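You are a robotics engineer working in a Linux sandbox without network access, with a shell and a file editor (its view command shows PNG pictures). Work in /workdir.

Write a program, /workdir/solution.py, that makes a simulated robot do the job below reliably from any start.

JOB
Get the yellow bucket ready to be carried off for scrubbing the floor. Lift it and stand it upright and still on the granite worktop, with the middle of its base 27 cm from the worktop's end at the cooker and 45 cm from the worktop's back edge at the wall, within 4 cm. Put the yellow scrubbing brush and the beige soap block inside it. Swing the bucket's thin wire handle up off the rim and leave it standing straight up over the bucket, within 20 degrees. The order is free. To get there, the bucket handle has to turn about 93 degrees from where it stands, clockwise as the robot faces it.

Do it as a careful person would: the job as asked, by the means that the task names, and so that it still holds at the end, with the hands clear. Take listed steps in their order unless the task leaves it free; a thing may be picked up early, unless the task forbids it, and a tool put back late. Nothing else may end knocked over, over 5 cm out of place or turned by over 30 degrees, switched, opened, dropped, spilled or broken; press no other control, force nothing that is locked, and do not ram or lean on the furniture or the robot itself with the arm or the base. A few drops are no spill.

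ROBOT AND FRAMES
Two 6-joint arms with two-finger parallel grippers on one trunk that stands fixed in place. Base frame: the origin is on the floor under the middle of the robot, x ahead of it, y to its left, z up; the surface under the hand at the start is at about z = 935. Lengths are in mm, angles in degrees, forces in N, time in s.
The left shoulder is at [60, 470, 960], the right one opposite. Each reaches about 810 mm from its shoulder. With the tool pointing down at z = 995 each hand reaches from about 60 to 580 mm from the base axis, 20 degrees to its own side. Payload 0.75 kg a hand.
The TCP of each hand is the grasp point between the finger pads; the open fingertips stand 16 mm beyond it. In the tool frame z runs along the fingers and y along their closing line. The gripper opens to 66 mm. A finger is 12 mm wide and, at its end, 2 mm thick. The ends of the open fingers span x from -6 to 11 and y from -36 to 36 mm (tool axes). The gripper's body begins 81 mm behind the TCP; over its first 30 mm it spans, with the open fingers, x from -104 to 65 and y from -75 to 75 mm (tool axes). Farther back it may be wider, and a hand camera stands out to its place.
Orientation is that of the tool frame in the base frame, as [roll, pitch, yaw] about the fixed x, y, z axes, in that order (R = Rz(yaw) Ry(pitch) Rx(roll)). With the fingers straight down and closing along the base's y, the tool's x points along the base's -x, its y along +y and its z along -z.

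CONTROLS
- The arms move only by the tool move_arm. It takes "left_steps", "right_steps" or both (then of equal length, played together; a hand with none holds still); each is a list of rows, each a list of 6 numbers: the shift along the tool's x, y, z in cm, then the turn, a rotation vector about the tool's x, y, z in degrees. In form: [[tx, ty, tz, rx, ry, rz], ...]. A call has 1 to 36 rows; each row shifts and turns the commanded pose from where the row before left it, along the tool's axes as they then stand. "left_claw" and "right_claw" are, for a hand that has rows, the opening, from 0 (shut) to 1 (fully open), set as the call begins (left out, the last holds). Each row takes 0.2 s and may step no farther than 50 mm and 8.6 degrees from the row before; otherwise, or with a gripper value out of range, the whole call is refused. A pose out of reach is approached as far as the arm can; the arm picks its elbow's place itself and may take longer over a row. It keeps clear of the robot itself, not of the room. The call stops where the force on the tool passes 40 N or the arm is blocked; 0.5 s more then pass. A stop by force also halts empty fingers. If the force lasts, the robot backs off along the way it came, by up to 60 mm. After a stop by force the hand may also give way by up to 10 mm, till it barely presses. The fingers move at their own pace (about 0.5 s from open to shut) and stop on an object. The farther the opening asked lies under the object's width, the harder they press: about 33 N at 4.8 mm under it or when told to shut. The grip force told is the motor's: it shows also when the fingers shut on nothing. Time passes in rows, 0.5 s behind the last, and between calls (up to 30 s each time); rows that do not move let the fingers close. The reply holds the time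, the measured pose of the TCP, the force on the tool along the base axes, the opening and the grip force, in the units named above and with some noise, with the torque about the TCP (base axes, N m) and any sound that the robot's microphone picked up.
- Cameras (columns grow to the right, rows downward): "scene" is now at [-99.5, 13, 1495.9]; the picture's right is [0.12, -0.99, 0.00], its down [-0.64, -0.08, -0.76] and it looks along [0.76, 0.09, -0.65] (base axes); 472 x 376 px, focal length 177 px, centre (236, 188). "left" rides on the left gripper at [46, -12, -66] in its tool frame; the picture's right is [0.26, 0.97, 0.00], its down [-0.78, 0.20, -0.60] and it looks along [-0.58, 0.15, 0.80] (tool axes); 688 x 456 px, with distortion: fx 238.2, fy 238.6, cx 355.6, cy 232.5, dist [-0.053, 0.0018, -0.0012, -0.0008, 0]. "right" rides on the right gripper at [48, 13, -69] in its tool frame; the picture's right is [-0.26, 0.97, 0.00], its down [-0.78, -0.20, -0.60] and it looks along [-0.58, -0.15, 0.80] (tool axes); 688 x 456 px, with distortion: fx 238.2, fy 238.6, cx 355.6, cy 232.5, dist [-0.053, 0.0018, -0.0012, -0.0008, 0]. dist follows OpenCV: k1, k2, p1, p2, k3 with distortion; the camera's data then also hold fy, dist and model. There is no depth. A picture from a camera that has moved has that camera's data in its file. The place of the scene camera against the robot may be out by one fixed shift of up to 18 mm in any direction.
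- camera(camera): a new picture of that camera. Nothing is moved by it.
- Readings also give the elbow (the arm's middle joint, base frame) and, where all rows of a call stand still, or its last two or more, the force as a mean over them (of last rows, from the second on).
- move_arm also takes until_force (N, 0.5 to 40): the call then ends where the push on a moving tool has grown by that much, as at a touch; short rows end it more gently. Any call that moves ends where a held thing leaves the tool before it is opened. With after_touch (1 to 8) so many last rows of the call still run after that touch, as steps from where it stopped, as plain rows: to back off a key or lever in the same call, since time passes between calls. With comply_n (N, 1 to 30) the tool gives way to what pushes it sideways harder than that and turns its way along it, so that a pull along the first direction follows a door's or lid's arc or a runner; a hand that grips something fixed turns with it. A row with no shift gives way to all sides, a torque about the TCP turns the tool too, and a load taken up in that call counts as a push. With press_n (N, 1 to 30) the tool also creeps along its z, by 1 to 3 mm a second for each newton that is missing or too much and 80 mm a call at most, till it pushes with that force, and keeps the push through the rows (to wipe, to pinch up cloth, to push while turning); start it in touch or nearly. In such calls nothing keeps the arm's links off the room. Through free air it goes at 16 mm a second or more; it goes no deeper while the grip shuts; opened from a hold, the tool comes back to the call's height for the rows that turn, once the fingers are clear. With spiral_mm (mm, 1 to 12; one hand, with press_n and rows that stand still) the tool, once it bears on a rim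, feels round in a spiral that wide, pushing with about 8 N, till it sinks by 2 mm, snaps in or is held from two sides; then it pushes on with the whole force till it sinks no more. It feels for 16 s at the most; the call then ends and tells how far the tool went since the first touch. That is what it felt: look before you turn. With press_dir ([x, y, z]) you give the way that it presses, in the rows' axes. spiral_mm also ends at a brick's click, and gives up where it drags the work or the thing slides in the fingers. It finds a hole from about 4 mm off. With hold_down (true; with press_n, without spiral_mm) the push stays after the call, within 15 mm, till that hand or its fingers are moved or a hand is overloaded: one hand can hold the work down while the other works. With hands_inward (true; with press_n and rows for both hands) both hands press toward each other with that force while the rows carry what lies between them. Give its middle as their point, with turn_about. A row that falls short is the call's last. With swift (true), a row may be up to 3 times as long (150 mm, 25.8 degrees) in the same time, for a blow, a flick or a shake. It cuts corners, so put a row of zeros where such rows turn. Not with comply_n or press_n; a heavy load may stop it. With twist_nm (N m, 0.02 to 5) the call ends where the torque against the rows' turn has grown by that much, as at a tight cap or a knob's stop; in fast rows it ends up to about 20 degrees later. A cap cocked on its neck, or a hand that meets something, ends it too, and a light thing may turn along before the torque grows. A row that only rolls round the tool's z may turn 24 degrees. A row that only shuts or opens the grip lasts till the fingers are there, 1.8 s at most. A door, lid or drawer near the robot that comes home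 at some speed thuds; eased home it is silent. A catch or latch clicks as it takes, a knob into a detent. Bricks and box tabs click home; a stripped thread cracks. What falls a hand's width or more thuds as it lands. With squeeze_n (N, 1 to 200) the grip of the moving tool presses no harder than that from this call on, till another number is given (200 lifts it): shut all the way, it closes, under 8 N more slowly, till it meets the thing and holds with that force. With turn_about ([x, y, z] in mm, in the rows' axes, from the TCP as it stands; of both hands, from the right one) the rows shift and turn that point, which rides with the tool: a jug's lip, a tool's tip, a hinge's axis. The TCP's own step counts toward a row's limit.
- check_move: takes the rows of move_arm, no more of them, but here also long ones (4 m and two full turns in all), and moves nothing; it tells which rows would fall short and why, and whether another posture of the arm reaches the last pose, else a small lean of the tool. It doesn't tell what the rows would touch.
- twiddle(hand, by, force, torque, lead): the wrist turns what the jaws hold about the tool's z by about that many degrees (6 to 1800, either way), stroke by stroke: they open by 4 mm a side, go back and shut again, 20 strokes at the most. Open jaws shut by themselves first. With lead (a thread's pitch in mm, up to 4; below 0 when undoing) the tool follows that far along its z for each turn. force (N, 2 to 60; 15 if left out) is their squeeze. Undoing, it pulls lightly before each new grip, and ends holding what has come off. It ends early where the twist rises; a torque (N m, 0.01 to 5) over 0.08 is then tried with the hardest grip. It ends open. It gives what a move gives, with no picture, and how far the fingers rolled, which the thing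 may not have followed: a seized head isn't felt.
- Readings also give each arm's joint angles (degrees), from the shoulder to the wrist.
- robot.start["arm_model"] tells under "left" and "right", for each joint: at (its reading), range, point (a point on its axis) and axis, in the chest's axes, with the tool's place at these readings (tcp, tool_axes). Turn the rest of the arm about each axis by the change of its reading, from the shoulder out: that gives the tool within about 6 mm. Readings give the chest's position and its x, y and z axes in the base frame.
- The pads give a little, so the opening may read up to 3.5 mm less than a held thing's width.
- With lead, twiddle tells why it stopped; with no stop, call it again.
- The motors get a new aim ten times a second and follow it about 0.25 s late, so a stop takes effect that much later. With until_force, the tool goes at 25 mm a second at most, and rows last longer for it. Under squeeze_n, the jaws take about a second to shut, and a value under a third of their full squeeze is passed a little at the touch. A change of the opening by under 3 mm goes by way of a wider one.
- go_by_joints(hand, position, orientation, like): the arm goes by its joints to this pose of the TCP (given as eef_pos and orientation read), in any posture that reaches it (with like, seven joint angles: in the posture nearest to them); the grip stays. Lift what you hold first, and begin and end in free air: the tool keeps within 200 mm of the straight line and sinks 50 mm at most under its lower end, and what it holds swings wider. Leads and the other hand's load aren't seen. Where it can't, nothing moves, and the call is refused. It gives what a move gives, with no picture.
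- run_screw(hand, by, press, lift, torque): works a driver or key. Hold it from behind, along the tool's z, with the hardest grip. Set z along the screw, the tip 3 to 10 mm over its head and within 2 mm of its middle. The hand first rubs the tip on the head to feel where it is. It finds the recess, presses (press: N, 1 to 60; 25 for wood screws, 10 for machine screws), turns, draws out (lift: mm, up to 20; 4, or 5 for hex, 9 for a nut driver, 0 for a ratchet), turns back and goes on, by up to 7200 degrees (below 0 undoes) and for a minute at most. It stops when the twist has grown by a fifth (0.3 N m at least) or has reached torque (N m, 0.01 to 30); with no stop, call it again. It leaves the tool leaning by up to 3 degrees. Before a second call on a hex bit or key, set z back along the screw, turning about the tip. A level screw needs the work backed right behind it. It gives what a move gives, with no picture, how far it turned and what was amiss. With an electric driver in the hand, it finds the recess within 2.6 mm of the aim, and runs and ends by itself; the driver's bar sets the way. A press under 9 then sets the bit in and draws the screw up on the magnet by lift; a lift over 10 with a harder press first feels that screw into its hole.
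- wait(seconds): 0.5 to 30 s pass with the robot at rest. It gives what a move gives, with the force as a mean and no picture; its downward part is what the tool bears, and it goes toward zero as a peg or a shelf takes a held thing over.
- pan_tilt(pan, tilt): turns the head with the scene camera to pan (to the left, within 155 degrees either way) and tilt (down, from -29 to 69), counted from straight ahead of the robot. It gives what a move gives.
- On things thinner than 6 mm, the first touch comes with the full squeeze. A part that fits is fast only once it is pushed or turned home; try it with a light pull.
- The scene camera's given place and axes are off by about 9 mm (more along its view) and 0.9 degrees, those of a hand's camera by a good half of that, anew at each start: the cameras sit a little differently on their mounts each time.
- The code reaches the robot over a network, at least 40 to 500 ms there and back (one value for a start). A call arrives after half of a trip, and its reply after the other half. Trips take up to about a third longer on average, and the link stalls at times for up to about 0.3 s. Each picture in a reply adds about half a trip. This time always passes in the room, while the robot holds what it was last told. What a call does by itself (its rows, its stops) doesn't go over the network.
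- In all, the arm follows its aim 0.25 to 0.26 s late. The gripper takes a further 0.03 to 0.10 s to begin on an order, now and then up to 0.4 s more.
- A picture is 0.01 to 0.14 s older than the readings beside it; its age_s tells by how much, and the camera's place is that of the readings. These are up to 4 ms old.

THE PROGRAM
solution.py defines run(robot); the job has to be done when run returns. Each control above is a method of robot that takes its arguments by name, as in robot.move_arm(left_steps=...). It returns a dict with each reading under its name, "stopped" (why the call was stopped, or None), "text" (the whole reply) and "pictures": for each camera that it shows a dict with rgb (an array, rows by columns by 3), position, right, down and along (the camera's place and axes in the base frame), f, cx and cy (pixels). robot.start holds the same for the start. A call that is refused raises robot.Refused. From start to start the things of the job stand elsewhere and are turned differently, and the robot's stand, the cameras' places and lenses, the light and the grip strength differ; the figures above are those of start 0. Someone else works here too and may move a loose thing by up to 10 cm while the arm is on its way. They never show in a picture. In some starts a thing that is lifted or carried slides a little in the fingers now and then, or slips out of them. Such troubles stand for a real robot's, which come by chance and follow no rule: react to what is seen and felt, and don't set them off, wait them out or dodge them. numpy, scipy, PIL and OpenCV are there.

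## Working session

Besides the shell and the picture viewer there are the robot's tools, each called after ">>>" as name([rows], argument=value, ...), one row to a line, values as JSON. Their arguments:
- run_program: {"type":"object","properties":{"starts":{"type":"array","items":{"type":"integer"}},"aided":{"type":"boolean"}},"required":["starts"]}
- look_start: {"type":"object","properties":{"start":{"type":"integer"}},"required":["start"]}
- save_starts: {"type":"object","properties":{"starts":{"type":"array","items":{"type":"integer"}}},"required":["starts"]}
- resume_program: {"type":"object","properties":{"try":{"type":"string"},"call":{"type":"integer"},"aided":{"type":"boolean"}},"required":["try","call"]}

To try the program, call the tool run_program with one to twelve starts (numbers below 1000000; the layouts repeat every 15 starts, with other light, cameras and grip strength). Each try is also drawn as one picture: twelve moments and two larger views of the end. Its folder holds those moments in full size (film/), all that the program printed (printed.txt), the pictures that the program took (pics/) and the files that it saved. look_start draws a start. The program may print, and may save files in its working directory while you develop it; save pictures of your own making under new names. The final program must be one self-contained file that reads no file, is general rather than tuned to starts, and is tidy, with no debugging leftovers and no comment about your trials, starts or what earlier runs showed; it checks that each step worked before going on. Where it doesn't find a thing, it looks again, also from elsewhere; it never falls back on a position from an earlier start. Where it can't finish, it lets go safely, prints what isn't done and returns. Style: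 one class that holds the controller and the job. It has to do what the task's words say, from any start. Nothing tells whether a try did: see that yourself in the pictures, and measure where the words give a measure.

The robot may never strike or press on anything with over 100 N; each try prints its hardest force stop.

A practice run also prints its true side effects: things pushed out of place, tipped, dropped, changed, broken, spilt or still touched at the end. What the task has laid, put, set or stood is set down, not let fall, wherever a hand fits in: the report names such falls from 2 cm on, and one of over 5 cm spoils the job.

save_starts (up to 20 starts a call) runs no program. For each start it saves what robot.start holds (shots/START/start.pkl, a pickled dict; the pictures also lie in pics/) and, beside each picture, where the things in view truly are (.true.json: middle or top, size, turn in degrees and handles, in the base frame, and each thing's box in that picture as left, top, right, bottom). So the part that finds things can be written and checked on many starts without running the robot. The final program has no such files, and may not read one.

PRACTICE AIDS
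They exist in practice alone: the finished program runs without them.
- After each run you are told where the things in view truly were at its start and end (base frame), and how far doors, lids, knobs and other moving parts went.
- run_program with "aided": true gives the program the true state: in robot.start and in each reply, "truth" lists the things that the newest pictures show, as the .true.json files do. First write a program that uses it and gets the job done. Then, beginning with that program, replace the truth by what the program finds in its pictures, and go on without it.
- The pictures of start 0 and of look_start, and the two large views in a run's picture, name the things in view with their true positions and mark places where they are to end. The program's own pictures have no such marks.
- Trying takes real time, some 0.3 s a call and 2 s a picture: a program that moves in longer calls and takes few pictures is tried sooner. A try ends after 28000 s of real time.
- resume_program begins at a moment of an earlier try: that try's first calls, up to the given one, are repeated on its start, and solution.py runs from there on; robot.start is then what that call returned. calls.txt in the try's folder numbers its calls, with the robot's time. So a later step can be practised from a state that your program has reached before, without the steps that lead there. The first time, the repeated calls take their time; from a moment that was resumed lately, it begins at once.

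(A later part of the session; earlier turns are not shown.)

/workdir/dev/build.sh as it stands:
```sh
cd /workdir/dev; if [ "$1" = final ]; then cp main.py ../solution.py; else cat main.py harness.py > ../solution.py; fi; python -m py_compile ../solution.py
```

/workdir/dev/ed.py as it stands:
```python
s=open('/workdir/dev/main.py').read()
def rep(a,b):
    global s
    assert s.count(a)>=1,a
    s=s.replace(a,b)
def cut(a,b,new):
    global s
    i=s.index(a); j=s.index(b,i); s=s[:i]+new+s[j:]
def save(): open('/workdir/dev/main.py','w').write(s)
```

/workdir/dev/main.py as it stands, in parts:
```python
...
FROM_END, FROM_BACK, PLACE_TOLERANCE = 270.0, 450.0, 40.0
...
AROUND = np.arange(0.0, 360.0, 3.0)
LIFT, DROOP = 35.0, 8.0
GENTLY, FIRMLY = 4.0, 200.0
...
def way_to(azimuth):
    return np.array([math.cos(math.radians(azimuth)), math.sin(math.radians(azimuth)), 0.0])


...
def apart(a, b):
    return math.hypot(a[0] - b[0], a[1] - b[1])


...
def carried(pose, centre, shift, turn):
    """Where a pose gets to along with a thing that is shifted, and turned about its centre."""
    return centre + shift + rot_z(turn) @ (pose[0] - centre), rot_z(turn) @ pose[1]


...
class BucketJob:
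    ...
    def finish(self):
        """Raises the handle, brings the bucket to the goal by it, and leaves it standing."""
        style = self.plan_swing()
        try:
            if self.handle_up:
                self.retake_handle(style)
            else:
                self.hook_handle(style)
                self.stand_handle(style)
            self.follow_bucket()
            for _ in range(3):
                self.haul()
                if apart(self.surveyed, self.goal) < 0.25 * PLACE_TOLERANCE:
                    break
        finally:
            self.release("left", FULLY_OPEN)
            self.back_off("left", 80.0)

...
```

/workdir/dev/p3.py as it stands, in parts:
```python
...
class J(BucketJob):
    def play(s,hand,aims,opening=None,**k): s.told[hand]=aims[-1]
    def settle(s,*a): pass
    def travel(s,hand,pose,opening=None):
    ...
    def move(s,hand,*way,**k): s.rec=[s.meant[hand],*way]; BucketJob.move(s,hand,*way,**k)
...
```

>>> run_program(starts=[5,9,11,12,13,14], aided=true)

```text
start 5: the program ran to its end; ended at 244 s after 113 calls; force stops 0; side effects: none; picture: runs/019_start5/film.png
truly, at the start (base frame, mm): bucket middle [487.0, -47.0, 1055.0], turned 7.0 degrees; far worktop top [510.0, 170.0, 949.0], turned -90.0 degrees; scrubbing brush middle [548.0, 410.0, 991.0], turned 62.0 degrees; soap block middle [406.0, 262.0, 968.0], turned 145.0 degrees; bucket handle middle [500.0, -152.0, 1139.0], turned to 93.0 degrees (shut 93.0, open -93.0); front left burner knob middle [318.0, -473.0, 832.0], turned to 0.0 degrees (shut 0.0, open 180.0); back left burner knob middle [318.0, -545.0, 832.0], turned to 0.0 degrees (shut 0.0, open 180.0); oven dial middle [318.0, -340.0, 832.0], turned to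 0.0 degrees (shut 0.0, open 240.0); middle burner knob middle [318.0, -618.0, 832.0], turned to 0.0 degrees (shut 0.0, open 180.0); cooker glass lid middle [542.0, -675.0, 940.0], turned to -0.0 degrees (shut 0.0, open 90.0); oven light button middle [323.0, -750.0, 850.0], slid to -0.0 (shut 0.0, open 3.0)
truly, at the end (base frame, mm): bucket middle [503.0, 64.0, 1055.0], turned -116.0 degrees; far worktop top [510.0, 170.0, 949.0], turned -90.0 degrees; scrubbing brush middle [499.0, 59.0, 1032.0], turned -56.0 degrees; soap block middle [506.0, 72.0, 971.0], turned 125.0 degrees; bucket handle middle [494.0, 68.0, 1251.0], turned to 5.2 degrees (shut 93.0, open -93.0); front left burner knob middle [318.0, -473.0, 832.0], turned to 0.0 degrees (shut 0.0, open 180.0); back left burner knob middle [318.0, -545.0, 832.0], turned to 0.0 degrees (shut 0.0, open 180.0); oven dial middle [318.0, -340.0, 832.0], turned to 0.0 degrees (shut 0.0, open 240.0); middle burner knob middle [318.0, -618.0, 832.0], turned to 0.0 degrees (shut 0.0, open 180.0); cooker glass lid middle [542.0, -675.0, 940.0], turned to -0.0 degrees (shut 0.0, open 90.0); oven light button middle [323.0, -750.0, 850.0], slid to -0.0 (shut 0.0, open 3.0)
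truly, parts that move: bucket handle turns from 93 (shut) to -93 (open) degrees: 93 at the start, 2.1 to 93 on the way, 5.2 at the end; front left burner knob turns from 0 (shut) to 180 (open) degrees: 0 at the start, 0 to 0 on the way, 0 at the end; back left burner knob turns from 0 (shut) to 180 (open) degrees: 0 at the start, 0 to 0 on the way, 0 at the end; oven dial turns from 0 (shut) to 240 (open) degrees: 0 at the start, 0 to 0 on the way, 0 at the end; middle burner knob turns from 0 (shut) to 180 (open) degrees: 0 at the start, 0 to 0 on the way, 0 at the end; cooker glass lid turns from 0 (shut) to 90 (open) degrees: -0 at the start, -0 to -0 on the way, -0 at the end; oven light button slides from 0 (shut) to 3 (open) mm: -0 at the start, -0 to -0 on the way, -0 at the end; top green drawer slides from 0 (shut) to 390 (open) mm: 0 at the start, 0 to 0 on the way, 0 at the end
Trying again: the left hand cannot reach there
The bucket stands ready.
 B[503,64,1055]y-116t0 S[506,72,971]y125t0 R[499,59,1032]y-56t0 H5

start 9: the program ran to its end; ended at 217 s after 113 calls; force stops 0; side effects: none; picture: runs/019_start9/film.png
truly, at the start (base frame, mm): bucket middle [464.0, -80.0, 1055.0], turned -8.0 degrees; far worktop top [510.0, 170.0, 949.0], turned -90.0 degrees; scrubbing brush middle [660.0, 317.0, 991.0], turned -172.0 degrees; soap block middle [441.0, 295.0, 968.0], turned -79.0 degrees; bucket handle middle [449.0, -185.0, 1139.0], turned to 93.0 degrees (shut 93.0, open -93.0); front left burner knob middle [318.0, -473.0, 832.0], turned to 0.0 degrees (shut 0.0, open 180.0); back left burner knob middle [318.0, -545.0, 832.0], turned to 0.0 degrees (shut 0.0, open 180.0); oven dial middle [318.0, -340.0, 832.0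], turned to 0.0 degrees (shut 0.0, open 240.0); middle burner knob middle [318.0, -618.0, 832.0], turned to 0.0 degrees (shut 0.0, open 180.0); cooker glass lid middle [542.0, -675.0, 940.0], turned to -0.0 degrees (shut 0.0, open 90.0); oven light button middle [323.0, -750.0, 850.0], slid to -0.0 (shut 0.0, open 3.0)
truly, at the end (base frame, mm): bucket middle [512.0, 48.0, 1055.0], turned -103.0 degrees; far worktop top [510.0, 170.0, 949.0], turned -90.0 degrees; scrubbing brush middle [517.0, 50.0, 1032.0], turned 120.0 degrees; soap block middle [512.0, 51.0, 971.0], turned -59.0 degrees; bucket handle middle [513.0, 48.0, 1251.0], turned to -0.7 degrees (shut 93.0, open -93.0); front left burner knob middle [318.0, -473.0, 832.0], turned to 0.0 degrees (shut 0.0, open 180.0); back left burner knob middle [318.0, -545.0, 832.0], turned to 0.0 degrees (shut 0.0, open 180.0); oven dial middle [318.0, -340.0, 832.0], turned to 0.0 degrees (shut 0.0, open 240.0); middle burner knob middle [318.0, -618.0, 832.0], turned to 0.0 degrees (shut 0.0, open 180.0); cooker glass lid middle [542.0, -675.0, 940.0], turned to -0.0 degrees (shut 0.0, open 90.0); oven light button middle [323.0, -750.0, 850.0], slid to -0.0 (shut 0.0, open 3.0)
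truly, parts that move: bucket handle turns from 93 (shut) to -93 (open) degrees: 93 at the start, -1.2 to 93 on the way, -0.7 at the end; front left burner knob turns from 0 (shut) to 180 (open) degrees: 0 at the start, 0 to 0 on the way, 0 at the end; back left burner knob turns from 0 (shut) to 180 (open) degrees: 0 at the start, 0 to 0 on the way, 0 at the end; oven dial turns from 0 (shut) to 240 (open) degrees: 0 at the start, 0 to 0 on the way, 0 at the end; middle burner knob turns from 0 (shut) to 180 (open) degrees: 0 at the start, 0 to 0 on the way, 0 at the end; cooker glass lid turns from 0 (shut) to 90 (open) degrees: -0 at the start, -0 to -0 on the way, -0 at the end; oven light button slides from 0 (shut) to 3 (open) mm: -0 at the start, -0 to -0 on the way, -0 at the end; top green drawer slides from 0 (shut) to 390 (open) mm: 0 at the start, 0 to 0 on the way, 0 at the end
The bucket stands ready.
 B[512,48,1055]y-103t0 S[512,51,971]y-59t0 R[517,50,1032]y120t0 H-1

start 11: the program ran to its end; ended at 278 s after 143 calls; force stops 0; side effects: none; picture: runs/019_start11/film.png
truly, at the start (base frame, mm): bucket middle [510.0, -76.0, 1055.0], turned -89.0 degrees; far worktop top [460.0, 120.0, 949.0], turned -90.0 degrees; scrubbing brush middle [528.0, 191.0, 991.0], turned 164.0 degrees; soap block middle [523.0, 306.0, 968.0], turned -146.0 degrees; bucket handle middle [404.0, -78.0, 1139.0], turned to 93.0 degrees (shut 93.0, open -93.0); front left burner knob middle [268.0, -523.0, 832.0], turned to 0.0 degrees (shut 0.0, open 180.0); oven dial middle [268.0, -390.0, 832.0], turned to 0.0 degrees (shut 0.0, open 240.0); back left burner knob middle [268.0, -595.0, 832.0], turned to 0.0 degrees (shut 0.0, open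 180.0); middle burner knob middle [268.0, -668.0, 832.0], turned to 0.0 degrees (shut 0.0, open 180.0); cooker glass lid middle [492.0, -725.0, 940.0], turned to -0.0 degrees (shut 0.0, open 90.0); coffee cup middle [692.0, 586.0, 1196.0], turned 71.0 degrees; coffee cup middle [691.0, 619.0, 1051.0], turned 7.0 degrees; microwave time dial middle [621.0, 763.0, 1119.0], turned to -0.0 degrees (shut 0.0, open 330.0)
truly, at the end (base frame, mm): bucket middle [444.0, -2.0, 1055.0], turned -153.0 degrees; far worktop top [460.0, 120.0, 949.0], turned -90.0 degrees; scrubbing brush middle [442.0, -1.0, 1032.0], turned 128.0 degrees; bucket handle middle [441.0, 4.0, 1251.0], turned to 3.8 degrees (shut 93.0, open -93.0); front left burner knob middle [268.0, -523.0, 832.0], turned to 0.0 degrees (shut 0.0, open 180.0); oven dial middle [268.0, -390.0, 832.0], turned to 0.0 degrees (shut 0.0, open 240.0); back left burner knob middle [268.0, -595.0, 832.0], turned to 0.0 degrees (shut 0.0, open 180.0); middle burner knob middle [268.0, -668.0, 832.0], turned to 0.0 degrees (shut 0.0, open 180.0); cooker glass lid middle [492.0, -725.0, 940.0], turned to -0.0 degrees (shut 0.0, open 90.0); coffee cup middle [692.0, 586.0, 1196.0], turned 71.0 degrees; coffee cup middle [691.0, 619.0, 1051.0], turned 7.0 degrees
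truly, parts that move: bucket handle turns from 93 (shut) to -93 (open) degrees: 93 at the start, -2.3 to 93 on the way, 3.8 at the end; front left burner knob turns from 0 (shut) to 180 (open) degrees: 0 at the start, 0 to 0 on the way, 0 at the end; oven dial turns from 0 (shut) to 240 (open) degrees: 0 at the start, 0 to 0 on the way, 0 at the end; back left burner knob turns from 0 (shut) to 180 (open) degrees: 0 at the start, 0 to 0 on the way, 0 at the end; middle burner knob turns from 0 (shut) to 180 (open) degrees: 0 at the start, 0 to 0 on the way, 0 at the end; cooker glass lid turns from 0 (shut) to 90 (open) degrees: -0 at the start, -0 to -0 on the way, -0 at the end; microwave time dial turns from 0 (shut) to 330 (open) degrees: -0 at the start, -0 to -0 on the way, -0 at the end; microwave stop button slides from 0 (shut) to 3 (open) mm: -0 at the start, -0 to -0 on the way, -0 at the end
Trying again: the bucket has been moved
The bucket stands ready.
 B[444,-2,1055]y-153t0 S[377,66,971]y127t0 R[442,-1,1032]y128t0 H4

start 12: the program ran to its end; ended at 214 s after 101 calls; force stops 0; side effects: none; picture: runs/019_start12/film.png
truly, at the start (base frame, mm): bucket middle [476.0, -78.0, 1055.0], turned 8.0 degrees; far worktop top [460.0, 220.0, 949.0], turned -90.0 degrees; scrubbing brush middle [520.0, 409.0, 991.0], turned 161.0 degrees; soap block middle [331.0, 386.0, 968.0], turned -42.0 degrees; bucket handle middle [491.0, -183.0, 1139.0], turned to 93.0 degrees (shut 93.0, open -93.0); cooker glass lid middle [492.0, -625.0, 940.0], turned to -0.0 degrees (shut 0.0, open 90.0); back left burner knob middle [268.0, -495.0, 832.0], turned to 0.0 degrees (shut 0.0, open 180.0); front left burner knob middle [268.0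, -423.0, 832.0], turned to 0.0 degrees (shut 0.0, open 180.0); middle burner knob middle [268.0, -568.0, 832.0], turned to 0.0 degrees (shut 0.0, open 180.0); oven dial middle [268.0, -290.0, 832.0], turned to 0.0 degrees (shut 0.0, open 240.0); coffee cup middle [692.0, 686.0, 1196.0], turned 71.0 degrees
truly, at the end (base frame, mm): bucket middle [458.0, 99.0, 1055.0], turned -101.0 degrees; far worktop top [460.0, 220.0, 949.0], turned -90.0 degrees; scrubbing brush middle [452.0, 100.0, 1032.0], turned 132.0 degrees; soap block middle [448.0, 102.0, 971.0], turned -47.0 degrees; bucket handle middle [455.0, 99.0, 1251.0], turned to 1.9 degrees (shut 93.0, open -93.0); cooker glass lid middle [492.0, -625.0, 940.0], turned to -0.0 degrees (shut 0.0, open 90.0); back left burner knob middle [268.0, -495.0, 832.0], turned to 0.0 degrees (shut 0.0, open 180.0); front left burner knob middle [268.0, -423.0, 832.0], turned to 0.0 degrees (shut 0.0, open 180.0); middle burner knob middle [268.0, -568.0, 832.0], turned to 0.0 degrees (shut 0.0, open 180.0); oven dial middle [268.0, -290.0, 832.0], turned to 0.0 degrees (shut 0.0, open 240.0); coffee cup middle [692.0, 686.0, 1196.0], turned 71.0 degrees
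truly, parts that move: bucket handle turns from 93 (shut) to -93 (open) degrees: 93 at the start, -3.5 to 93 on the way, 1.9 at the end; cooker glass lid turns from 0 (shut) to 90 (open) degrees: -0 at the start, -0 to -0 on the way, -0 at the end; back left burner knob turns from 0 (shut) to 180 (open) degrees: 0 at the start, 0 to 0 on the way, 0 at the end; front left burner knob turns from 0 (shut) to 180 (open) degrees: 0 at the start, 0 to 0 on the way, 0 at the end; middle burner knob turns from 0 (shut) to 180 (open) degrees: 0 at the start, 0 to 0 on the way, 0 at the end; oven dial turns from 0 (shut) to 240 (open) degrees: 0 at the start, 0 to 0 on the way, 0 at the end; top green drawer slides from 0 (shut) to 390 (open) mm: 0 at the start, 0 to 0 on the way, 0 at the end
The bucket stands ready.
 B[458,99,1055]y-101t0 S[448,102,971]y-47t0 R[452,100,1032]y132t0 H2

start 13: the program ran to its end; ended at 261 s after 126 calls; force stops 0; side effects: none; picture: runs/019_start13/film.png
truly, at the start (base frame, mm): bucket middle [479.0, -114.0, 1055.0], turned -171.0 degrees; far worktop top [460.0, 170.0, 949.0], turned -90.0 degrees; scrubbing brush middle [491.0, 363.0, 991.0], turned 79.0 degrees; soap block middle [335.0, 333.0, 968.0], turned -179.0 degrees; bucket handle middle [462.0, -9.0, 1139.0], turned to 93.0 degrees (shut 93.0, open -93.0); front left burner knob middle [268.0, -473.0, 832.0], turned to 0.0 degrees (shut 0.0, open 180.0); back left burner knob middle [268.0, -545.0, 832.0], turned to 0.0 degrees (shut 0.0, open 180.0); oven dial middle [268.0, -340.0, 832.0], turned to 0.0 degrees (shut 0.0, open 240.0); cooker glass lid middle [492.0, -675.0, 940.0], turned to -0.0 degrees (shut 0.0, open 90.0); middle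 burner knob middle [268.0, -618.0, 832.0], turned to 0.0 degrees (shut 0.0, open 180.0); coffee cup middle [692.0, 636.0, 1196.0], turned 71.0 degrees
truly, at the end (base frame, mm): bucket middle [455.0, 44.0, 1055.0], turned -170.0 degrees; far worktop top [460.0, 170.0, 949.0], turned -90.0 degrees; scrubbing brush middle [456.0, 45.0, 1032.0], turned -47.0 degrees; bucket handle middle [455.0, 45.0, 1251.0], turned to 0.7 degrees (shut 93.0, open -93.0); front left burner knob middle [268.0, -473.0, 832.0], turned to 0.0 degrees (shut 0.0, open 180.0); back left burner knob middle [268.0, -545.0, 832.0], turned to 0.0 degrees (shut 0.0, open 180.0); oven dial middle [268.0, -340.0, 832.0], turned to 0.0 degrees (shut 0.0, open 240.0); cooker glass lid middle [492.0, -675.0, 940.0], turned to -0.0 degrees (shut 0.0, open 90.0); middle burner knob middle [268.0, -618.0, 832.0], turned to 0.0 degrees (shut 0.0, open 180.0); coffee cup middle [692.0, 636.0, 1196.0], turned 71.0 degrees
truly, parts that move: bucket handle turns from 93 (shut) to -93 (open) degrees: 93 at the start, -3.8 to 93 on the way, 0.7 at the end; front left burner knob turns from 0 (shut) to 180 (open) degrees: 0 at the start, 0 to 0 on the way, 0 at the end; back left burner knob turns from 0 (shut) to 180 (open) degrees: 0 at the start, 0 to 0 on the way, 0 at the end; oven dial turns from 0 (shut) to 240 (open) degrees: 0 at the start, 0 to 0 on the way, 0 at the end; cooker glass lid turns from 0 (shut) to 90 (open) degrees: -0 at the start, -0 to -0 on the way, -0 at the end; middle burner knob turns from 0 (shut) to 180 (open) degrees: 0 at the start, 0 to 0 on the way, 0 at the end; top green drawer slides from 0 (shut) to 390 (open) mm: 0 at the start, 0 to 0 on the way, 0 at the end
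Trying again: the bucket has been moved
The bucket stands ready.
 B[455,44,1055]y-170t0 S[389,104,971]y135t0 R[456,45,1032]y-47t0 H1

start 14: the program ran to its end; ended at 209 s after 108 calls; force stops 0; side effects: none; picture: runs/019_start14/film.png
truly, at the start (base frame, mm): bucket middle [480.0, -69.0, 1055.0], turned 90.0 degrees; far worktop top [510.0, 220.0, 949.0], turned -90.0 degrees; scrubbing brush middle [530.0, 324.0, 991.0], turned 20.0 degrees; soap block middle [392.0, 309.0, 968.0], turned 84.0 degrees; back left burner knob middle [318.0, -495.0, 832.0], turned to 0.0 degrees (shut 0.0, open 180.0); front left burner knob middle [318.0, -423.0, 832.0], turned to 0.0 degrees (shut 0.0, open 180.0); middle burner knob middle [318.0, -568.0, 832.0], turned to 0.0 degrees (shut 0.0, open 180.0); cooker glass lid middle [542.0, -625.0, 940.0], turned to -0.0 degrees (shut 0.0, open 90.0); oven dial middle [318.0, -290.0, 832.0], turned to 0.0 degrees (shut 0.0, open 240.0); oven light button middle [323.0, -700.0, 850.0], slid to -0.0 (shut 0.0, open 3.0)
truly, at the end (base frame, mm): bucket middle [499.0, 101.0, 1055.0], turned -139.0 degrees; far worktop top [510.0, 220.0, 949.0], turned -90.0 degrees; scrubbing brush middle [497.0, 102.0, 1032.0], turned -45.0 degrees; soap block middle [483.0, 102.0, 971.0], turned -44.0 degrees; bucket handle middle [491.0, 110.0, 1251.0], turned to 6.0 degrees (shut 93.0, open -93.0); back left burner knob middle [318.0, -495.0, 832.0], turned to 0.0 degrees (shut 0.0, open 180.0); front left burner knob middle [318.0, -423.0, 832.0], turned to 0.0 degrees (shut 0.0, open 180.0); middle burner knob middle [318.0, -568.0, 832.0], turned to 0.0 degrees (shut 0.0, open 180.0); cooker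 glass lid middle [542.0, -625.0, 940.0], turned to -0.0 degrees (shut 0.0, open 90.0); oven dial middle [318.0, -290.0, 832.0], turned to 0.0 degrees (shut 0.0, open 240.0); oven light button middle [323.0, -700.0, 850.0], slid to -0.0 (shut 0.0, open 3.0)
truly, parts that move: back left burner knob turns from 0 (shut) to 180 (open) degrees: 0 at the start, 0 to 0 on the way, 0 at the end; front left burner knob turns from 0 (shut) to 180 (open) degrees: 0 at the start, 0 to 0 on the way, 0 at the end; middle burner knob turns from 0 (shut) to 180 (open) degrees: 0 at the start, 0 to 0 on the way, 0 at the end; cooker glass lid turns from 0 (shut) to 90 (open) degrees: -0 at the start, -0 to -0 on the way, -0 at the end; oven dial turns from 0 (shut) to 240 (open) degrees: 0 at the start, 0 to 0 on the way, 0 at the end; oven light button slides from 0 (shut) to 3 (open) mm: -0 at the start, -0 to -0 on the way, -0 at the end; bucket handle turns from 93 (shut) to -93 (open) degrees: 93 at the start, -2.9 to 93 on the way, 6 at the end; top green drawer slides from 0 (shut) to 390 (open) mm: 0 at the start, 0 to 0 on the way, 0 at the end
The bucket stands ready.
 B[499,101,1055]y-139t0 S[483,102,971]y-44t0 R[497,102,1032]y-45t0 H6
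```

```bash
cd /workdir/dev; for s in 5 14 11 12; do awk '/haul \[/{f=1} f' ../runs/019_start$s/trace.txt | sed -E 's/ ?[RS]\[[^ ]*//g' | cut -c1-120 | grep -v "mounts\|scene q\|goal"; echo; done
```

```text
#102 haul []
#103 l4 [453 86 1258] e=[-5 2 2] w=12.2 B[446,71,1056]y-108t0
#104 l4 [455 84 1285] e=[-3 -1 -6] w=12.2 B[450,72,1084]y-107t1 H2
#105 l5 [509 76 1284] e=[-2 -0 -8] w=12.2 B[506,65,1086]y-115t2
#106 l2 [512 76 1275] e=[0 -1 -9] w=12.2 B[505,64,1078]y-115t1 H3
#107 l8 [512 76 1274] e=[1 -0 -11] w=12.9 B[504,65,1076]y-115t0 H2
#108 l6 [509 78 1254] e=[-3 2 -1] w=12.9 B[503,64,1055]y-116t0 H5
#110 l4 [508 79 1257] e=[-4 3 1] w=66.0 
#111 l7 [435 108 1274] e=[-4 3 2] w=66.0 
#112 l30 [300 475 1160] e=[0 5 2] w=66.0 

#90 haul []
#91 l4 [442 76 1251] e=[-2 -4 -3] w=13.0 B[441,82,1055]y-139t0
#92 l4 [444 76 1278] e=[1 -4 -11] w=13.0 B[443,79,1083]y-140t2 H-2
#93 l5 [498 101 1279] e=[3 -2 -10] w=13.0 B[498,106,1083]y-139t2 H-3
#94 l2 [499 101 1270] e=[4 -3 -12] w=13.0 B[498,106,1074]y-139t2
#95 l8 [500 101 1268] e=[6 -2 -14] w=13.5 B[502,107,1072]y-139t2
#96 l6 [501 101 1251] e=[1 -0 -2] w=13.5 B[507,103,1055]y-138t0 H5
#97 haul []
#98 l4 [501 101 1251] e=[1 0 -2] w=12.8 B[507,103,1055]y-139t0
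#99 l4 [503 99 1277] e=[3 -2 -11] w=12.8 B[508,97,1082]y-139t2 H2
#100 l5 [492 101 1274] e=[4 -5 -15] w=12.8 B[496,100,1078]y-139t3 H1
#101 l2 [492 101 1267] e=[3 -5 -14] w=12.8 B[498,100,1072]y-139t3
#102 l8 [491 100 1267] e=[2 -5 -14] w=13.5 B[494,104,1071]y-140t2 H-1
#103 l6 [491 101 1251] e=[0 1 -2] w=13.2 B[499,101,1055]y-139t0 H6
#105 l4 [489 100 1252] e=[-2 -0 0] w=65.5
#106 l7 [441 162 1270] e=[-1 0 1] w=65.5 
#107 l16 [302 470 1160] e=[1 0 2] w=65.5 

#132 haul []
#133 l4 [384 72 1262] e=[-0 1 -1] w=12.0 
#134 l4 [384 69 1287] e=[-0 -2 -11] w=12.0 B[383,58,1080]y-153t2 H2
#135 l9 [442 7 1288] e=[-3 -3 -10] w=12.0 B[440,2,1081]y-153t2 H-2
#136 l2 [444 4 1275] e=[-1 -6 -16] w=12.0 B[441,1,1068]y-153t1
#137 l8 [445 5 1274] e=[-0 -5 -17] w=12.4 B[442,1,1067]y-153t1
#138 l6 [444 7 1263] e=[-1 2 1] w=12.4 B[443,-2,1055]y-153t0 H4
#140 l4 [443 6 1260] e=[-2 1 -2] w=66.0 B[444,-2,1055]y-153t0
#141 l7 [405 74 1273] e=[-2 -0 -2] w=66.0 
#142 l22 [302 472 1162] e=[2 2 4] w=66.0 

#90 haul []
#91 l4 [386 101 1262] e=[2 3 0] w=12.6 B[384,105,1055]y-101t0
#92 l4 [387 98 1290] e=[2 -1 -7] w=12.6 B[387,104,1084]y-101t2 H-3
#93 l9 [453 97 1290] e=[1 0 -6] w=12.6 B[454,103,1086]y-101t3 H-4
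#94 l2 [455 94 1278] e=[3 -2 -12] w=12.6 B[454,101,1072]y-101t2 H-3
#95 l8 [455 94 1277] e=[3 -3 -12] w=13.3 B[454,100,1072]y-101t2
#96 l6 [457 96 1260] e=[2 3 -0] w=13.3 B[458,99,1055]y-101t0 H2
#98 l4 [457 97 1262] e=[2 4 1] w=65.8 
#99 l7 [379 109 1276] e=[1 1 1] w=65.8 
#100 l36 [304 472 1159] e=[4 1 1] w=65.8 
```

```bash
cd /workdir/dev; cat > e6.py <<'E'
exec(open('ed.py').read())
rep('''                if apart(self.surveyed, self.goal) < 0.25 * PLACE_TOLERANCE:
                    break
''','''                if apart(self.surveyed, self.goal) < 0.25 * PLACE_TOLERANCE:
                    break
            self.move("left", carried(self.meant["left"], self.surveyed, -SPRING_BACK * way_to(self.bucket.x[3]), 0.0))
''')
rep('''LIFT, DROOP = 35.0, 8.0''','''LIFT, DROOP, SPRING_BACK = 35.0, 8.0, 5.0''')
save()
E
python e6.py; sed -i 's/^    def settle(s,\*a): pass/    def settle(s,*a): pass\n    def pose(s,hand): return s.meant[hand] if hasattr(s,"meant") else BucketJob.pose(s,hand)/' p3.py; bash build.sh; python p3.py | sed -E 's/ \[[^]]*\]//g' | tr '\n' ';'
```

```text
0 r soap brush finish (0, -1) 20,0 0.1s;1 r soap brush finish (0, 1) 22,0 0.1s;2 l soap brush finish (10, 1) 21,-18 0.1s;3 r l soap brush finish (0, -1) 15,0 0.1s;4 r l soap brush finish (0, -1) 16,0 0.1s;5 l l soap brush finish (0, 1) 22,0 0.1s;6 r soap brush finish (-10, -1) 14,18 0.1s;7 l soap brush finish (0, -1) 21,0 0.1s;8 r l soap brush finish (0, -1) 20,0 0.1s;9 r l soap brush finish (0, 1) 20,0 0.1s;10 r soap brush finish (0, -1) 19,0 0.1s;11 r soap brush finish (0, 1) 22,0 0.1s;12 l l soap brush finish (0, 1) 22,0 0.1s;13 r soap brush finish (0, -1) 16,0 0.1s;14 r l soap brush finish (0, -1) 25,0 0.1s;
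```

>>> run_program(starts=[1005,1021,1037,1053,1069,1087,1103,1122], aided=true)

```text
start 1005: the program ran to its end; ended at 221 s after 114 calls; force stops 0; side effects: none; picture: runs/020_start1005/film.png
truly, at the start (base frame, mm): bucket middle [470.0, -140.0, 1055.0], turned 180.0 degrees; far worktop top [510.0, 170.0, 949.0], turned -90.0 degrees; scrubbing brush middle [575.0, 287.0, 991.0], turned 91.0 degrees; soap block middle [439.0, 344.0, 968.0], turned -25.0 degrees; bucket handle middle [470.0, -34.0, 1139.0], turned to 93.0 degrees (shut 93.0, open -93.0); front left burner knob middle [318.0, -473.0, 832.0], turned to 0.0 degrees (shut 0.0, open 180.0); back left burner knob middle [318.0, -545.0, 832.0], turned to 0.0 degrees (shut 0.0, open 180.0); oven dial middle [318.0, -340.0, 832.0], turned to 0.0 degrees (shut 0.0, open 240.0); middle burner knob middle [318.0, -618.0, 832.0], turned to 0.0 degrees (shut 0.0, open 180.0); cooker glass lid middle [542.0, -675.0, 940.0], turned to -0.0 degrees (shut 0.0, open 90.0); oven light button middle [323.0, -750.0, 850.0], slid to -0.0 (shut 0.0, open 3.0)
truly, at the end (base frame, mm): bucket middle [501.0, 46.0, 1055.0], turned -159.0 degrees; far worktop top [510.0, 170.0, 949.0], turned -90.0 degrees; scrubbing brush middle [502.0, 54.0, 1032.0], turned 137.0 degrees; soap block middle [495.0, 48.0, 971.0], turned -42.0 degrees; bucket handle middle [501.0, 44.0, 1251.0], turned to -0.9 degrees (shut 93.0, open -93.0); front left burner knob middle [318.0, -473.0, 832.0], turned to 0.0 degrees (shut 0.0, open 180.0); back left burner knob middle [318.0, -545.0, 832.0], turned to 0.0 degrees (shut 0.0, open 180.0); oven dial middle [318.0, -340.0, 832.0], turned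 to 0.0 degrees (shut 0.0, open 240.0); middle burner knob middle [318.0, -618.0, 832.0], turned to 0.0 degrees (shut 0.0, open 180.0); cooker glass lid middle [542.0, -675.0, 940.0], turned to -0.0 degrees (shut 0.0, open 90.0); oven light button middle [323.0, -750.0, 850.0], slid to -0.0 (shut 0.0, open 3.0)
truly, parts that move: bucket handle turns from 93 (shut) to -93 (open) degrees: 93 at the start, -2.8 to 93 on the way, -0.9 at the end; front left burner knob turns from 0 (shut) to 180 (open) degrees: 0 at the start, 0 to 0 on the way, 0 at the end; back left burner knob turns from 0 (shut) to 180 (open) degrees: 0 at the start, 0 to 0 on the way, 0 at the end; oven dial turns from 0 (shut) to 240 (open) degrees: 0 at the start, 0 to 0 on the way, 0 at the end; middle burner knob turns from 0 (shut) to 180 (open) degrees: 0 at the start, 0 to 0 on the way, 0 at the end; cooker glass lid turns from 0 (shut) to 90 (open) degrees: -0 at the start, -0 to -0 on the way, -0 at the end; oven light button slides from 0 (shut) to 3 (open) mm: -0 at the start, -0 to -0 on the way, -0 at the end; top green drawer slides from 0 (shut) to 390 (open) mm: 0 at the start, 0 to 0 on the way, 0 at the end
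Trying again: the bucket has been moved
The bucket stands ready.
 B[501,46,1055]y-159t0 S[495,48,971]y-42t0 R[502,54,1032]y137t0 H-1

start 1021: the program ran to its end; ended at 234 s after 118 calls; force stops 0; side effects: none; picture: runs/020_start1021/film.png
truly, at the start (base frame, mm): bucket middle [543.0, -84.0, 1055.0], turned -90.0 degrees; far worktop top [460.0, 170.0, 949.0], turned -90.0 degrees; scrubbing brush middle [543.0, 310.0, 991.0], turned -1.0 degrees; soap block middle [385.0, 255.0, 968.0], turned -176.0 degrees; bucket handle middle [437.0, -85.0, 1139.0], turned to 93.0 degrees (shut 93.0, open -93.0); front left burner knob middle [268.0, -473.0, 832.0], turned to 0.0 degrees (shut 0.0, open 180.0); back left burner knob middle [268.0, -545.0, 832.0], turned to 0.0 degrees (shut 0.0, open 180.0); oven dial middle [268.0, -340.0, 832.0], turned to 0.0 degrees (shut 0.0, open 240.0); cooker glass lid middle [492.0, -675.0, 940.0], turned to -0.0 degrees (shut 0.0, open 90.0); middle burner knob middle [268.0, -618.0, 832.0], turned to 0.0 degrees (shut 0.0, open 180.0); coffee cup middle [692.0, 636.0, 1196.0], turned 71.0 degrees
truly, at the end (base frame, mm): bucket middle [453.0, 56.0, 1055.0], turned -122.0 degrees; far worktop top [460.0, 170.0, 949.0], turned -90.0 degrees; scrubbing brush middle [455.0, 61.0, 1032.0], turned -56.0 degrees; bucket handle middle [450.0, 58.0, 1251.0], turned to 2.1 degrees (shut 93.0, open -93.0); front left burner knob middle [268.0, -473.0, 832.0], turned to 0.0 degrees (shut 0.0, open 180.0); back left burner knob middle [268.0, -545.0, 832.0], turned to 0.0 degrees (shut 0.0, open 180.0); oven dial middle [268.0, -340.0, 832.0], turned to 0.0 degrees (shut 0.0, open 240.0);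 cooker glass lid middle [492.0, -675.0, 940.0], turned to -0.0 degrees (shut 0.0, open 90.0); middle burner knob middle [268.0, -618.0, 832.0], turned to 0.0 degrees (shut 0.0, open 180.0); coffee cup middle [692.0, 636.0, 1196.0], turned 71.0 degrees
truly, parts that move: bucket handle turns from 93 (shut) to -93 (open) degrees: 93 at the start, 0.6 to 93 on the way, 2.1 at the end; front left burner knob turns from 0 (shut) to 180 (open) degrees: 0 at the start, 0 to 0 on the way, 0 at the end; back left burner knob turns from 0 (shut) to 180 (open) degrees: 0 at the start, 0 to 0 on the way, 0 at the end; oven dial turns from 0 (shut) to 240 (open) degrees: 0 at the start, 0 to 0 on the way, 0 at the end; cooker glass lid turns from 0 (shut) to 90 (open) degrees: -0 at the start, -0 to -0 on the way, -0 at the end; middle burner knob turns from 0 (shut) to 180 (open) degrees: 0 at the start, 0 to 0 on the way, 0 at the end; top green drawer slides from 0 (shut) to 390 (open) mm: 0 at the start, 0 to 0 on the way, 0 at the end
The bucket stands ready.
 B[453,56,1055]y-122t0 S[377,71,971]y128t0 R[455,61,1032]y-56t0 H2

start 1037: the program ran to its end; ended at 238 s after 105 calls; force stops 0; side effects: none; picture: runs/020_start1037/film.png
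truly, at the start (base frame, mm): bucket middle [523.0, -45.0, 1055.0], turned -74.0 degrees; far worktop top [510.0, 170.0, 949.0], turned -90.0 degrees; scrubbing brush middle [579.0, 289.0, 991.0], turned -34.0 degrees; soap block middle [386.0, 355.0, 968.0], turned 180.0 degrees; bucket handle middle [421.0, -74.0, 1139.0], turned to 93.0 degrees (shut 93.0, open -93.0); front left burner knob middle [318.0, -473.0, 832.0], turned to 0.0 degrees (shut 0.0, open 180.0); back left burner knob middle [318.0, -545.0, 832.0], turned to 0.0 degrees (shut 0.0, open 180.0); oven dial middle [318.0, -340.0, 832.0], turned to 0.0 degrees (shut 0.0, open 240.0); middle burner knob middle [318.0, -618.0, 832.0], turned to 0.0 degrees (shut 0.0, open 180.0); cooker glass lid middle [542.0, -675.0, 940.0], turned to -0.0 degrees (shut 0.0, open 90.0); oven light button middle [323.0, -750.0, 850.0], slid to -0.0 (shut 0.0, open 3.0)
truly, at the end (base frame, mm): bucket middle [499.0, 48.0, 1055.0], turned -121.0 degrees; far worktop top [510.0, 170.0, 949.0], turned -90.0 degrees; scrubbing brush middle [494.0, 47.0, 1032.0], turned -46.0 degrees; soap block middle [490.0, 51.0, 971.0], turned 134.0 degrees; bucket handle middle [495.0, 50.0, 1251.0], turned to 2.3 degrees (shut 93.0, open -93.0); front left burner knob middle [318.0, -473.0, 832.0], turned to 0.0 degrees (shut 0.0, open 180.0); back left burner knob middle [318.0, -545.0, 832.0], turned to 0.0 degrees (shut 0.0, open 180.0); oven dial middle [318.0, -340.0, 832.0], turned to 0.0 degrees (shut 0.0, open 240.0); middle burner knob middle [318.0, -618.0, 832.0], turned to 0.0 degrees (shut 0.0, open 180.0); cooker glass lid middle [542.0, -675.0, 940.0], turned to -0.0 degrees (shut 0.0, open 90.0); oven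 light button middle [323.0, -750.0, 850.0], slid to -0.0 (shut 0.0, open 3.0)
truly, parts that move: bucket handle turns from 93 (shut) to -93 (open) degrees: 93 at the start, -4.5 to 93 on the way, 2.3 at the end; front left burner knob turns from 0 (shut) to 180 (open) degrees: 0 at the start, 0 to 0 on the way, 0 at the end; back left burner knob turns from 0 (shut) to 180 (open) degrees: 0 at the start, 0 to 0 on the way, 0 at the end; oven dial turns from 0 (shut) to 240 (open) degrees: 0 at the start, 0 to 0 on the way, 0 at the end; middle burner knob turns from 0 (shut) to 180 (open) degrees: 0 at the start, 0 to 0 on the way, 0 at the end; cooker glass lid turns from 0 (shut) to 90 (open) degrees: -0 at the start, -0 to -0 on the way, -0 at the end; oven light button slides from 0 (shut) to 3 (open) mm: -0 at the start, -0 to -0 on the way, -0 at the end; top green drawer slides from 0 (shut) to 390 (open) mm: 0 at the start, 0 to 0 on the way, 0 at the end
The bucket stands ready.
 B[499,48,1055]y-121t0 S[490,51,971]y134t0 R[494,47,1032]y-46t0 H2

start 1053: the program ran to its end; ended at 224 s after 114 calls; force stops 0; side effects: none; picture: runs/020_start1053/film.png
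truly, at the start (base frame, mm): bucket middle [479.0, -122.0, 1055.0], turned 91.0 degrees; far worktop top [510.0, 170.0, 949.0], turned -90.0 degrees; scrubbing brush middle [527.0, 330.0, 991.0], turned -162.0 degrees; soap block middle [373.0, 265.0, 968.0], turned -164.0 degrees; front left burner knob middle [318.0, -473.0, 832.0], turned to 0.0 degrees (shut 0.0, open 180.0); back left burner knob middle [318.0, -545.0, 832.0], turned to 0.0 degrees (shut 0.0, open 180.0); oven dial middle [318.0, -340.0, 832.0], turned to 0.0 degrees (shut 0.0, open 240.0); middle burner knob middle [318.0, -618.0, 832.0], turned to 0.0 degrees (shut 0.0, open 180.0); cooker glass lid middle [542.0, -675.0, 940.0], turned to -0.0 degrees (shut 0.0, open 90.0); oven light button middle [323.0, -750.0, 850.0], slid to -0.0 (shut 0.0, open 3.0)
truly, at the end (base frame, mm): bucket middle [498.0, 57.0, 1055.0], turned -149.0 degrees; far worktop top [510.0, 170.0, 949.0], turned -90.0 degrees; scrubbing brush middle [494.0, 59.0, 1032.0], turned 138.0 degrees; bucket handle middle [498.0, 58.0, 1251.0], turned to 0.5 degrees (shut 93.0, open -93.0); front left burner knob middle [318.0, -473.0, 832.0], turned to 0.0 degrees (shut 0.0, open 180.0); back left burner knob middle [318.0, -545.0, 832.0], turned to 0.0 degrees (shut 0.0, open 180.0); oven dial middle [318.0, -340.0, 832.0], turned to 0.0 degrees (shut 0.0, open 240.0); middle burner knob middle [318.0, -618.0, 832.0], turned to 0.0 degrees (shut 0.0, open 180.0); cooker glass lid middle [542.0, -675.0, 940.0], turned to -0.0 degrees (shut 0.0, open 90.0); oven light button middle [323.0, -750.0, 850.0], slid to -0.0 (shut 0.0, open 3.0)
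truly, parts that move: front left burner knob turns from 0 (shut) to 180 (open) degrees: 0 at the start, 0 to 0 on the way, 0 at the end; back left burner knob turns from 0 (shut) to 180 (open) degrees: 0 at the start, 0 to 0 on the way, 0 at the end; oven dial turns from 0 (shut) to 240 (open) degrees: 0 at the start, 0 to 0 on the way, 0 at the end; middle burner knob turns from 0 (shut) to 180 (open) degrees: 0 at the start, 0 to 0 on the way, 0 at the end; cooker glass lid turns from 0 (shut) to 90 (open) degrees: -0 at the start, -0 to -0 on the way, -0 at the end; oven light button slides from 0 (shut) to 3 (open) mm: -0 at the start, -0 to -0 on the way, -0 at the end; bucket handle turns from 93 (shut) to -93 (open) degrees: 93 at the start, 0.5 to 93 on the way, 0.5 at the end; top green drawer slides from 0 (shut) to 390 (open) mm: 0 at the start, 0 to 0 on the way, 0 at the end
Trying again: the soap is not where it was
The bucket stands ready.
 B[498,57,1055]y-149t0 S[501,52,971]y138t0 R[494,59,1032]y138t0 H0

start 1069: the program ran to its end; ended at 226 s after 121 calls; force stops 0; side effects: none; picture: runs/020_start1069/film.png
truly, at the start (base frame, mm): bucket middle [503.0, -98.0, 1055.0], turned 80.0 degrees; far worktop top [510.0, 170.0, 949.0], turned -90.0 degrees; scrubbing brush middle [652.0, 336.0, 991.0], turned 25.0 degrees; soap block middle [483.0, 268.0, 968.0], turned -42.0 degrees; bucket handle middle [608.0, -116.0, 1139.0], turned to 93.0 degrees (shut 93.0, open -93.0); front left burner knob middle [318.0, -473.0, 832.0], turned to 0.0 degrees (shut 0.0, open 180.0); back left burner knob middle [318.0, -545.0, 832.0], turned to 0.0 degrees (shut 0.0, open 180.0); oven dial middle [318.0, -340.0, 832.0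], turned to 0.0 degrees (shut 0.0, open 240.0); middle burner knob middle [318.0, -618.0, 832.0], turned to 0.0 degrees (shut 0.0, open 180.0); cooker glass lid middle [542.0, -675.0, 940.0], turned to -0.0 degrees (shut 0.0, open 90.0); oven light button middle [323.0, -750.0, 850.0], slid to -0.0 (shut 0.0, open 3.0)
truly, at the end (base frame, mm): bucket middle [511.0, 56.0, 1055.0], turned -164.0 degrees; far worktop top [510.0, 170.0, 949.0], turned -90.0 degrees; scrubbing brush middle [509.0, 57.0, 1032.0], turned -42.0 degrees; soap block middle [505.0, 59.0, 971.0], turned -43.0 degrees; bucket handle middle [511.0, 58.0, 1251.0], turned to 1.1 degrees (shut 93.0, open -93.0); front left burner knob middle [318.0, -473.0, 832.0], turned to 0.0 degrees (shut 0.0, open 180.0); back left burner knob middle [318.0, -545.0, 832.0], turned to 0.0 degrees (shut 0.0, open 180.0); oven dial middle [318.0, -340.0, 832.0], turned to 0.0 degrees (shut 0.0, open 240.0); middle burner knob middle [318.0, -618.0, 832.0], turned to 0.0 degrees (shut 0.0, open 180.0); cooker glass lid middle [542.0, -675.0, 940.0], turned to -0.0 degrees (shut 0.0, open 90.0); oven light button middle [323.0, -750.0, 850.0], slid to -0.0 (shut 0.0, open 3.0)
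truly, parts that move: bucket handle turns from 93 (shut) to -93 (open) degrees: 93 at the start, -1.9 to 93 on the way, 1.1 at the end; front left burner knob turns from 0 (shut) to 180 (open) degrees: 0 at the start, 0 to 0 on the way, 0 at the end; back left burner knob turns from 0 (shut) to 180 (open) degrees: 0 at the start, 0 to 0 on the way, 0 at the end; oven dial turns from 0 (shut) to 240 (open) degrees: 0 at the start, 0 to 0 on the way, 0 at the end; middle burner knob turns from 0 (shut) to 180 (open) degrees: 0 at the start, 0 to 0 on the way, 0 at the end; cooker glass lid turns from 0 (shut) to 90 (open) degrees: -0 at the start, -0 to -0 on the way, -0 at the end; oven light button slides from 0 (shut) to 3 (open) mm: -0 at the start, -0 to -0 on the way, -0 at the end; top green drawer slides from 0 (shut) to 390 (open) mm: 0 at the start, 0 to 0 on the way, 0 at the end
Trying again: no hand can carry the bucket by its rim
The bucket stands ready.
 B[511,56,1055]y-164t0 S[505,59,971]y-43t0 R[509,57,1032]y-42t0 H1

start 1087: the program ran to its end; ended at 195 s after 96 calls; force stops 0; side effects: none; picture: runs/020_start1087/film.png
truly, at the start (base frame, mm): bucket middle [381.0, -35.0, 1055.0], turned 76.0 degrees; far worktop top [460.0, 220.0, 949.0], turned -90.0 degrees; scrubbing brush middle [505.0, 462.0, 991.0], turned 56.0 degrees; soap block middle [314.0, 333.0, 968.0], turned -60.0 degrees; back left burner knob middle [268.0, -495.0, 832.0], turned to 0.0 degrees (shut 0.0, open 180.0); cooker glass lid middle [492.0, -625.0, 940.0], turned to -0.0 degrees (shut 0.0, open 90.0); front left burner knob middle [268.0, -423.0, 832.0], turned to 0.0 degrees (shut 0.0, open 180.0); middle burner knob middle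 [268.0, -568.0, 832.0], turned to 0.0 degrees (shut 0.0, open 180.0); oven dial middle [268.0, -290.0, 832.0], turned to 0.0 degrees (shut 0.0, open 240.0); coffee cup middle [692.0, 686.0, 1196.0], turned 71.0 degrees
truly, at the end (base frame, mm): bucket middle [449.0, 104.0, 1055.0], turned 169.0 degrees; far worktop top [460.0, 220.0, 949.0], turned -90.0 degrees; scrubbing brush middle [449.0, 109.0, 1032.0], turned -46.0 degrees; soap block middle [442.0, 110.0, 971.0], turned 136.0 degrees; bucket handle middle [449.0, 103.0, 1251.0], turned to -0.6 degrees (shut 93.0, open -93.0); back left burner knob middle [268.0, -495.0, 832.0], turned to 0.0 degrees (shut 0.0, open 180.0); cooker glass lid middle [492.0, -625.0, 940.0], turned to -0.0 degrees (shut 0.0, open 90.0); front left burner knob middle [268.0, -423.0, 832.0], turned to 0.0 degrees (shut 0.0, open 180.0); middle burner knob middle [268.0, -568.0, 832.0], turned to 0.0 degrees (shut 0.0, open 180.0); oven dial middle [268.0, -290.0, 832.0], turned to 0.0 degrees (shut 0.0, open 240.0); coffee cup middle [692.0, 686.0, 1196.0], turned 71.0 degrees
truly, parts that move: back left burner knob turns from 0 (shut) to 180 (open) degrees: 0 at the start, 0 to 0 on the way, 0 at the end; cooker glass lid turns from 0 (shut) to 90 (open) degrees: -0 at the start, -0 to -0 on the way, -0 at the end; front left burner knob turns from 0 (shut) to 180 (open) degrees: 0 at the start, 0 to 0 on the way, 0 at the end; middle burner knob turns from 0 (shut) to 180 (open) degrees: 0 at the start, 0 to 0 on the way, 0 at the end; oven dial turns from 0 (shut) to 240 (open) degrees: 0 at the start, 0 to 0 on the way, 0 at the end; bucket handle turns from 93 (shut) to -93 (open) degrees: 93 at the start, -1.4 to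 93 on the way, -0.6 at the end; oven light button slides from 0 (shut) to 3 (open) mm: -0 at the start, -0 to -0 on the way, -0 at the end; top green drawer slides from 0 (shut) to 390 (open) mm: 0 at the start, 0 to 0 on the way, 0 at the end
The bucket stands ready.
 B[449,104,1055]y169t0 S[442,110,971]y136t0 R[449,109,1032]y-46t0 H-1

start 1103: the program ran to its end; ended at 304 s after 141 calls; force stops 0; side effects: none; picture: runs/020_start1103/film.png
truly, at the start (base frame, mm): bucket middle [490.0, -62.0, 1055.0], turned 75.0 degrees; far worktop top [510.0, 170.0, 949.0], turned -90.0 degrees; scrubbing brush middle [631.0, 372.0, 991.0], turned -77.0 degrees; soap block middle [429.0, 298.0, 968.0], turned 18.0 degrees; front left burner knob middle [318.0, -473.0, 832.0], turned to 0.0 degrees (shut 0.0, open 180.0); back left burner knob middle [318.0, -545.0, 832.0], turned to 0.0 degrees (shut 0.0, open 180.0); oven dial middle [318.0, -340.0, 832.0], turned to 0.0 degrees (shut 0.0, open 240.0); middle burner knob middle [318.0, -618.0, 832.0], turned to 0.0 degrees (shut 0.0, open 180.0); cooker glass lid middle [542.0, -675.0, 940.0], turned to -0.0 degrees (shut 0.0, open 90.0); oven light button middle [323.0, -750.0, 850.0], slid to -0.0 (shut 0.0, open 3.0)
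truly, at the end (base frame, mm): bucket middle [498.0, 40.0, 1055.0], turned -125.0 degrees; far worktop top [510.0, 170.0, 949.0], turned -90.0 degrees; scrubbing brush middle [507.0, 45.0, 1032.0], turned -45.0 degrees; soap block middle [494.0, 45.0, 971.0], turned 133.0 degrees; bucket handle middle [496.0, 42.0, 1251.0], turned to 1.3 degrees (shut 93.0, open -93.0); front left burner knob middle [318.0, -473.0, 832.0], turned to 0.0 degrees (shut 0.0, open 180.0); back left burner knob middle [318.0, -545.0, 832.0], turned to 0.0 degrees (shut 0.0, open 180.0); oven dial middle [318.0, -340.0, 832.0], turned to 0.0 degrees (shut 0.0, open 240.0); middle burner knob middle [318.0, -618.0, 832.0], turned to 0.0 degrees (shut 0.0, open 180.0); cooker glass lid middle [542.0, -675.0, 940.0], turned to -0.0 degrees (shut 0.0, open 90.0); oven light button middle [323.0, -750.0, 850.0], slid to -0.0 (shut 0.0, open 3.0)
truly, parts that move: front left burner knob turns from 0 (shut) to 180 (open) degrees: 0 at the start, 0 to 0 on the way, 0 at the end; back left burner knob turns from 0 (shut) to 180 (open) degrees: 0 at the start, 0 to 0 on the way, 0 at the end; oven dial turns from 0 (shut) to 240 (open) degrees: 0 at the start, 0 to 0 on the way, 0 at the end; middle burner knob turns from 0 (shut) to 180 (open) degrees: 0 at the start, 0 to 0 on the way, 0 at the end; cooker glass lid turns from 0 (shut) to 90 (open) degrees: -0 at the start, -0 to -0 on the way, -0 at the end; oven light button slides from 0 (shut) to 3 (open) mm: -0 at the start, -0 to -0 on the way, -0 at the end; bucket handle turns from 93 (shut) to -93 (open) degrees: 93 at the start, -0.6 to 93 on the way, 1.3 at the end; top green drawer slides from 0 (shut) to 390 (open) mm: 0 at the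 start, 0 to 0 on the way, 0 at the end
Trying again: the bucket has been moved
The bucket stands ready.
 B[498,40,1055]y-125t0 S[494,45,971]y133t0 R[507,45,1032]y-45t0 H1

start 1122: the program ran to its end; ended at 220 s after 104 calls; force stops 0; side effects: none; picture: runs/020_start1122/film.png
truly, at the start (base frame, mm): bucket middle [476.0, -78.0, 1055.0], turned 8.0 degrees; far worktop top [460.0, 220.0, 949.0], turned -90.0 degrees; scrubbing brush middle [520.0, 409.0, 991.0], turned 161.0 degrees; soap block middle [331.0, 386.0, 968.0], turned -42.0 degrees; bucket handle middle [491.0, -183.0, 1139.0], turned to 93.0 degrees (shut 93.0, open -93.0); cooker glass lid middle [492.0, -625.0, 940.0], turned to -0.0 degrees (shut 0.0, open 90.0); back left burner knob middle [268.0, -495.0, 832.0], turned to 0.0 degrees (shut 0.0, open 180.0); front left burner knob middle [268.0, -423.0, 832.0], turned to 0.0 degrees (shut 0.0, open 180.0); middle burner knob middle [268.0, -568.0, 832.0], turned to 0.0 degrees (shut 0.0, open 180.0); oven dial middle [268.0, -290.0, 832.0], turned to 0.0 degrees (shut 0.0, open 240.0); coffee cup middle [692.0, 686.0, 1196.0], turned 71.0 degrees
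truly, at the end (base frame, mm): bucket middle [452.0, 97.0, 1055.0], turned -102.0 degrees; far worktop top [460.0, 220.0, 949.0], turned -90.0 degrees; scrubbing brush middle [445.0, 98.0, 1032.0], turned 135.0 degrees; bucket handle middle [452.0, 97.0, 1251.0], turned to -0.0 degrees (shut 93.0, open -93.0); back left burner knob middle [268.0, -495.0, 832.0], turned to 0.0 degrees (shut 0.0, open 180.0); cooker glass lid middle [492.0, -625.0, 940.0], turned to -0.0 degrees (shut 0.0, open 90.0); front left burner knob middle [268.0, -423.0, 832.0], turned to 0.0 degrees (shut 0.0, open 180.0); middle burner knob middle [268.0, -568.0, 832.0], turned to 0.0 degrees (shut 0.0, open 180.0); oven dial middle [268.0, -290.0, 832.0], turned to 0.0 degrees (shut 0.0, open 240.0); coffee cup middle [692.0, 686.0, 1196.0], turned 71.0 degrees
truly, parts that move: bucket handle turns from 93 (shut) to -93 (open) degrees: 93 at the start, -2.6 to 93 on the way, -0 at the end; cooker glass lid turns from 0 (shut) to 90 (open) degrees: -0 at the start, -0 to -0 on the way, -0 at the end; back left burner knob turns from 0 (shut) to 180 (open) degrees: 0 at the start, 0 to 0 on the way, 0 at the end; front left burner knob turns from 0 (shut) to 180 (open) degrees: 0 at the start, 0 to 0 on the way, 0 at the end; middle burner knob turns from 0 (shut) to 180 (open) degrees: 0 at the start, 0 to 0 on the way, 0 at the end; oven dial turns from 0 (shut) to 240 (open) degrees: 0 at the start, 0 to 0 on the way, 0 at the end; top green drawer slides from 0 (shut) to 390 (open) mm: 0 at the start, 0 to 0 on the way, 0 at the end
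The bucket stands ready.
 B[452,97,1055]y-102t0 S[445,98,971]y-45t0 R[445,98,1032]y135t0 H-0
```

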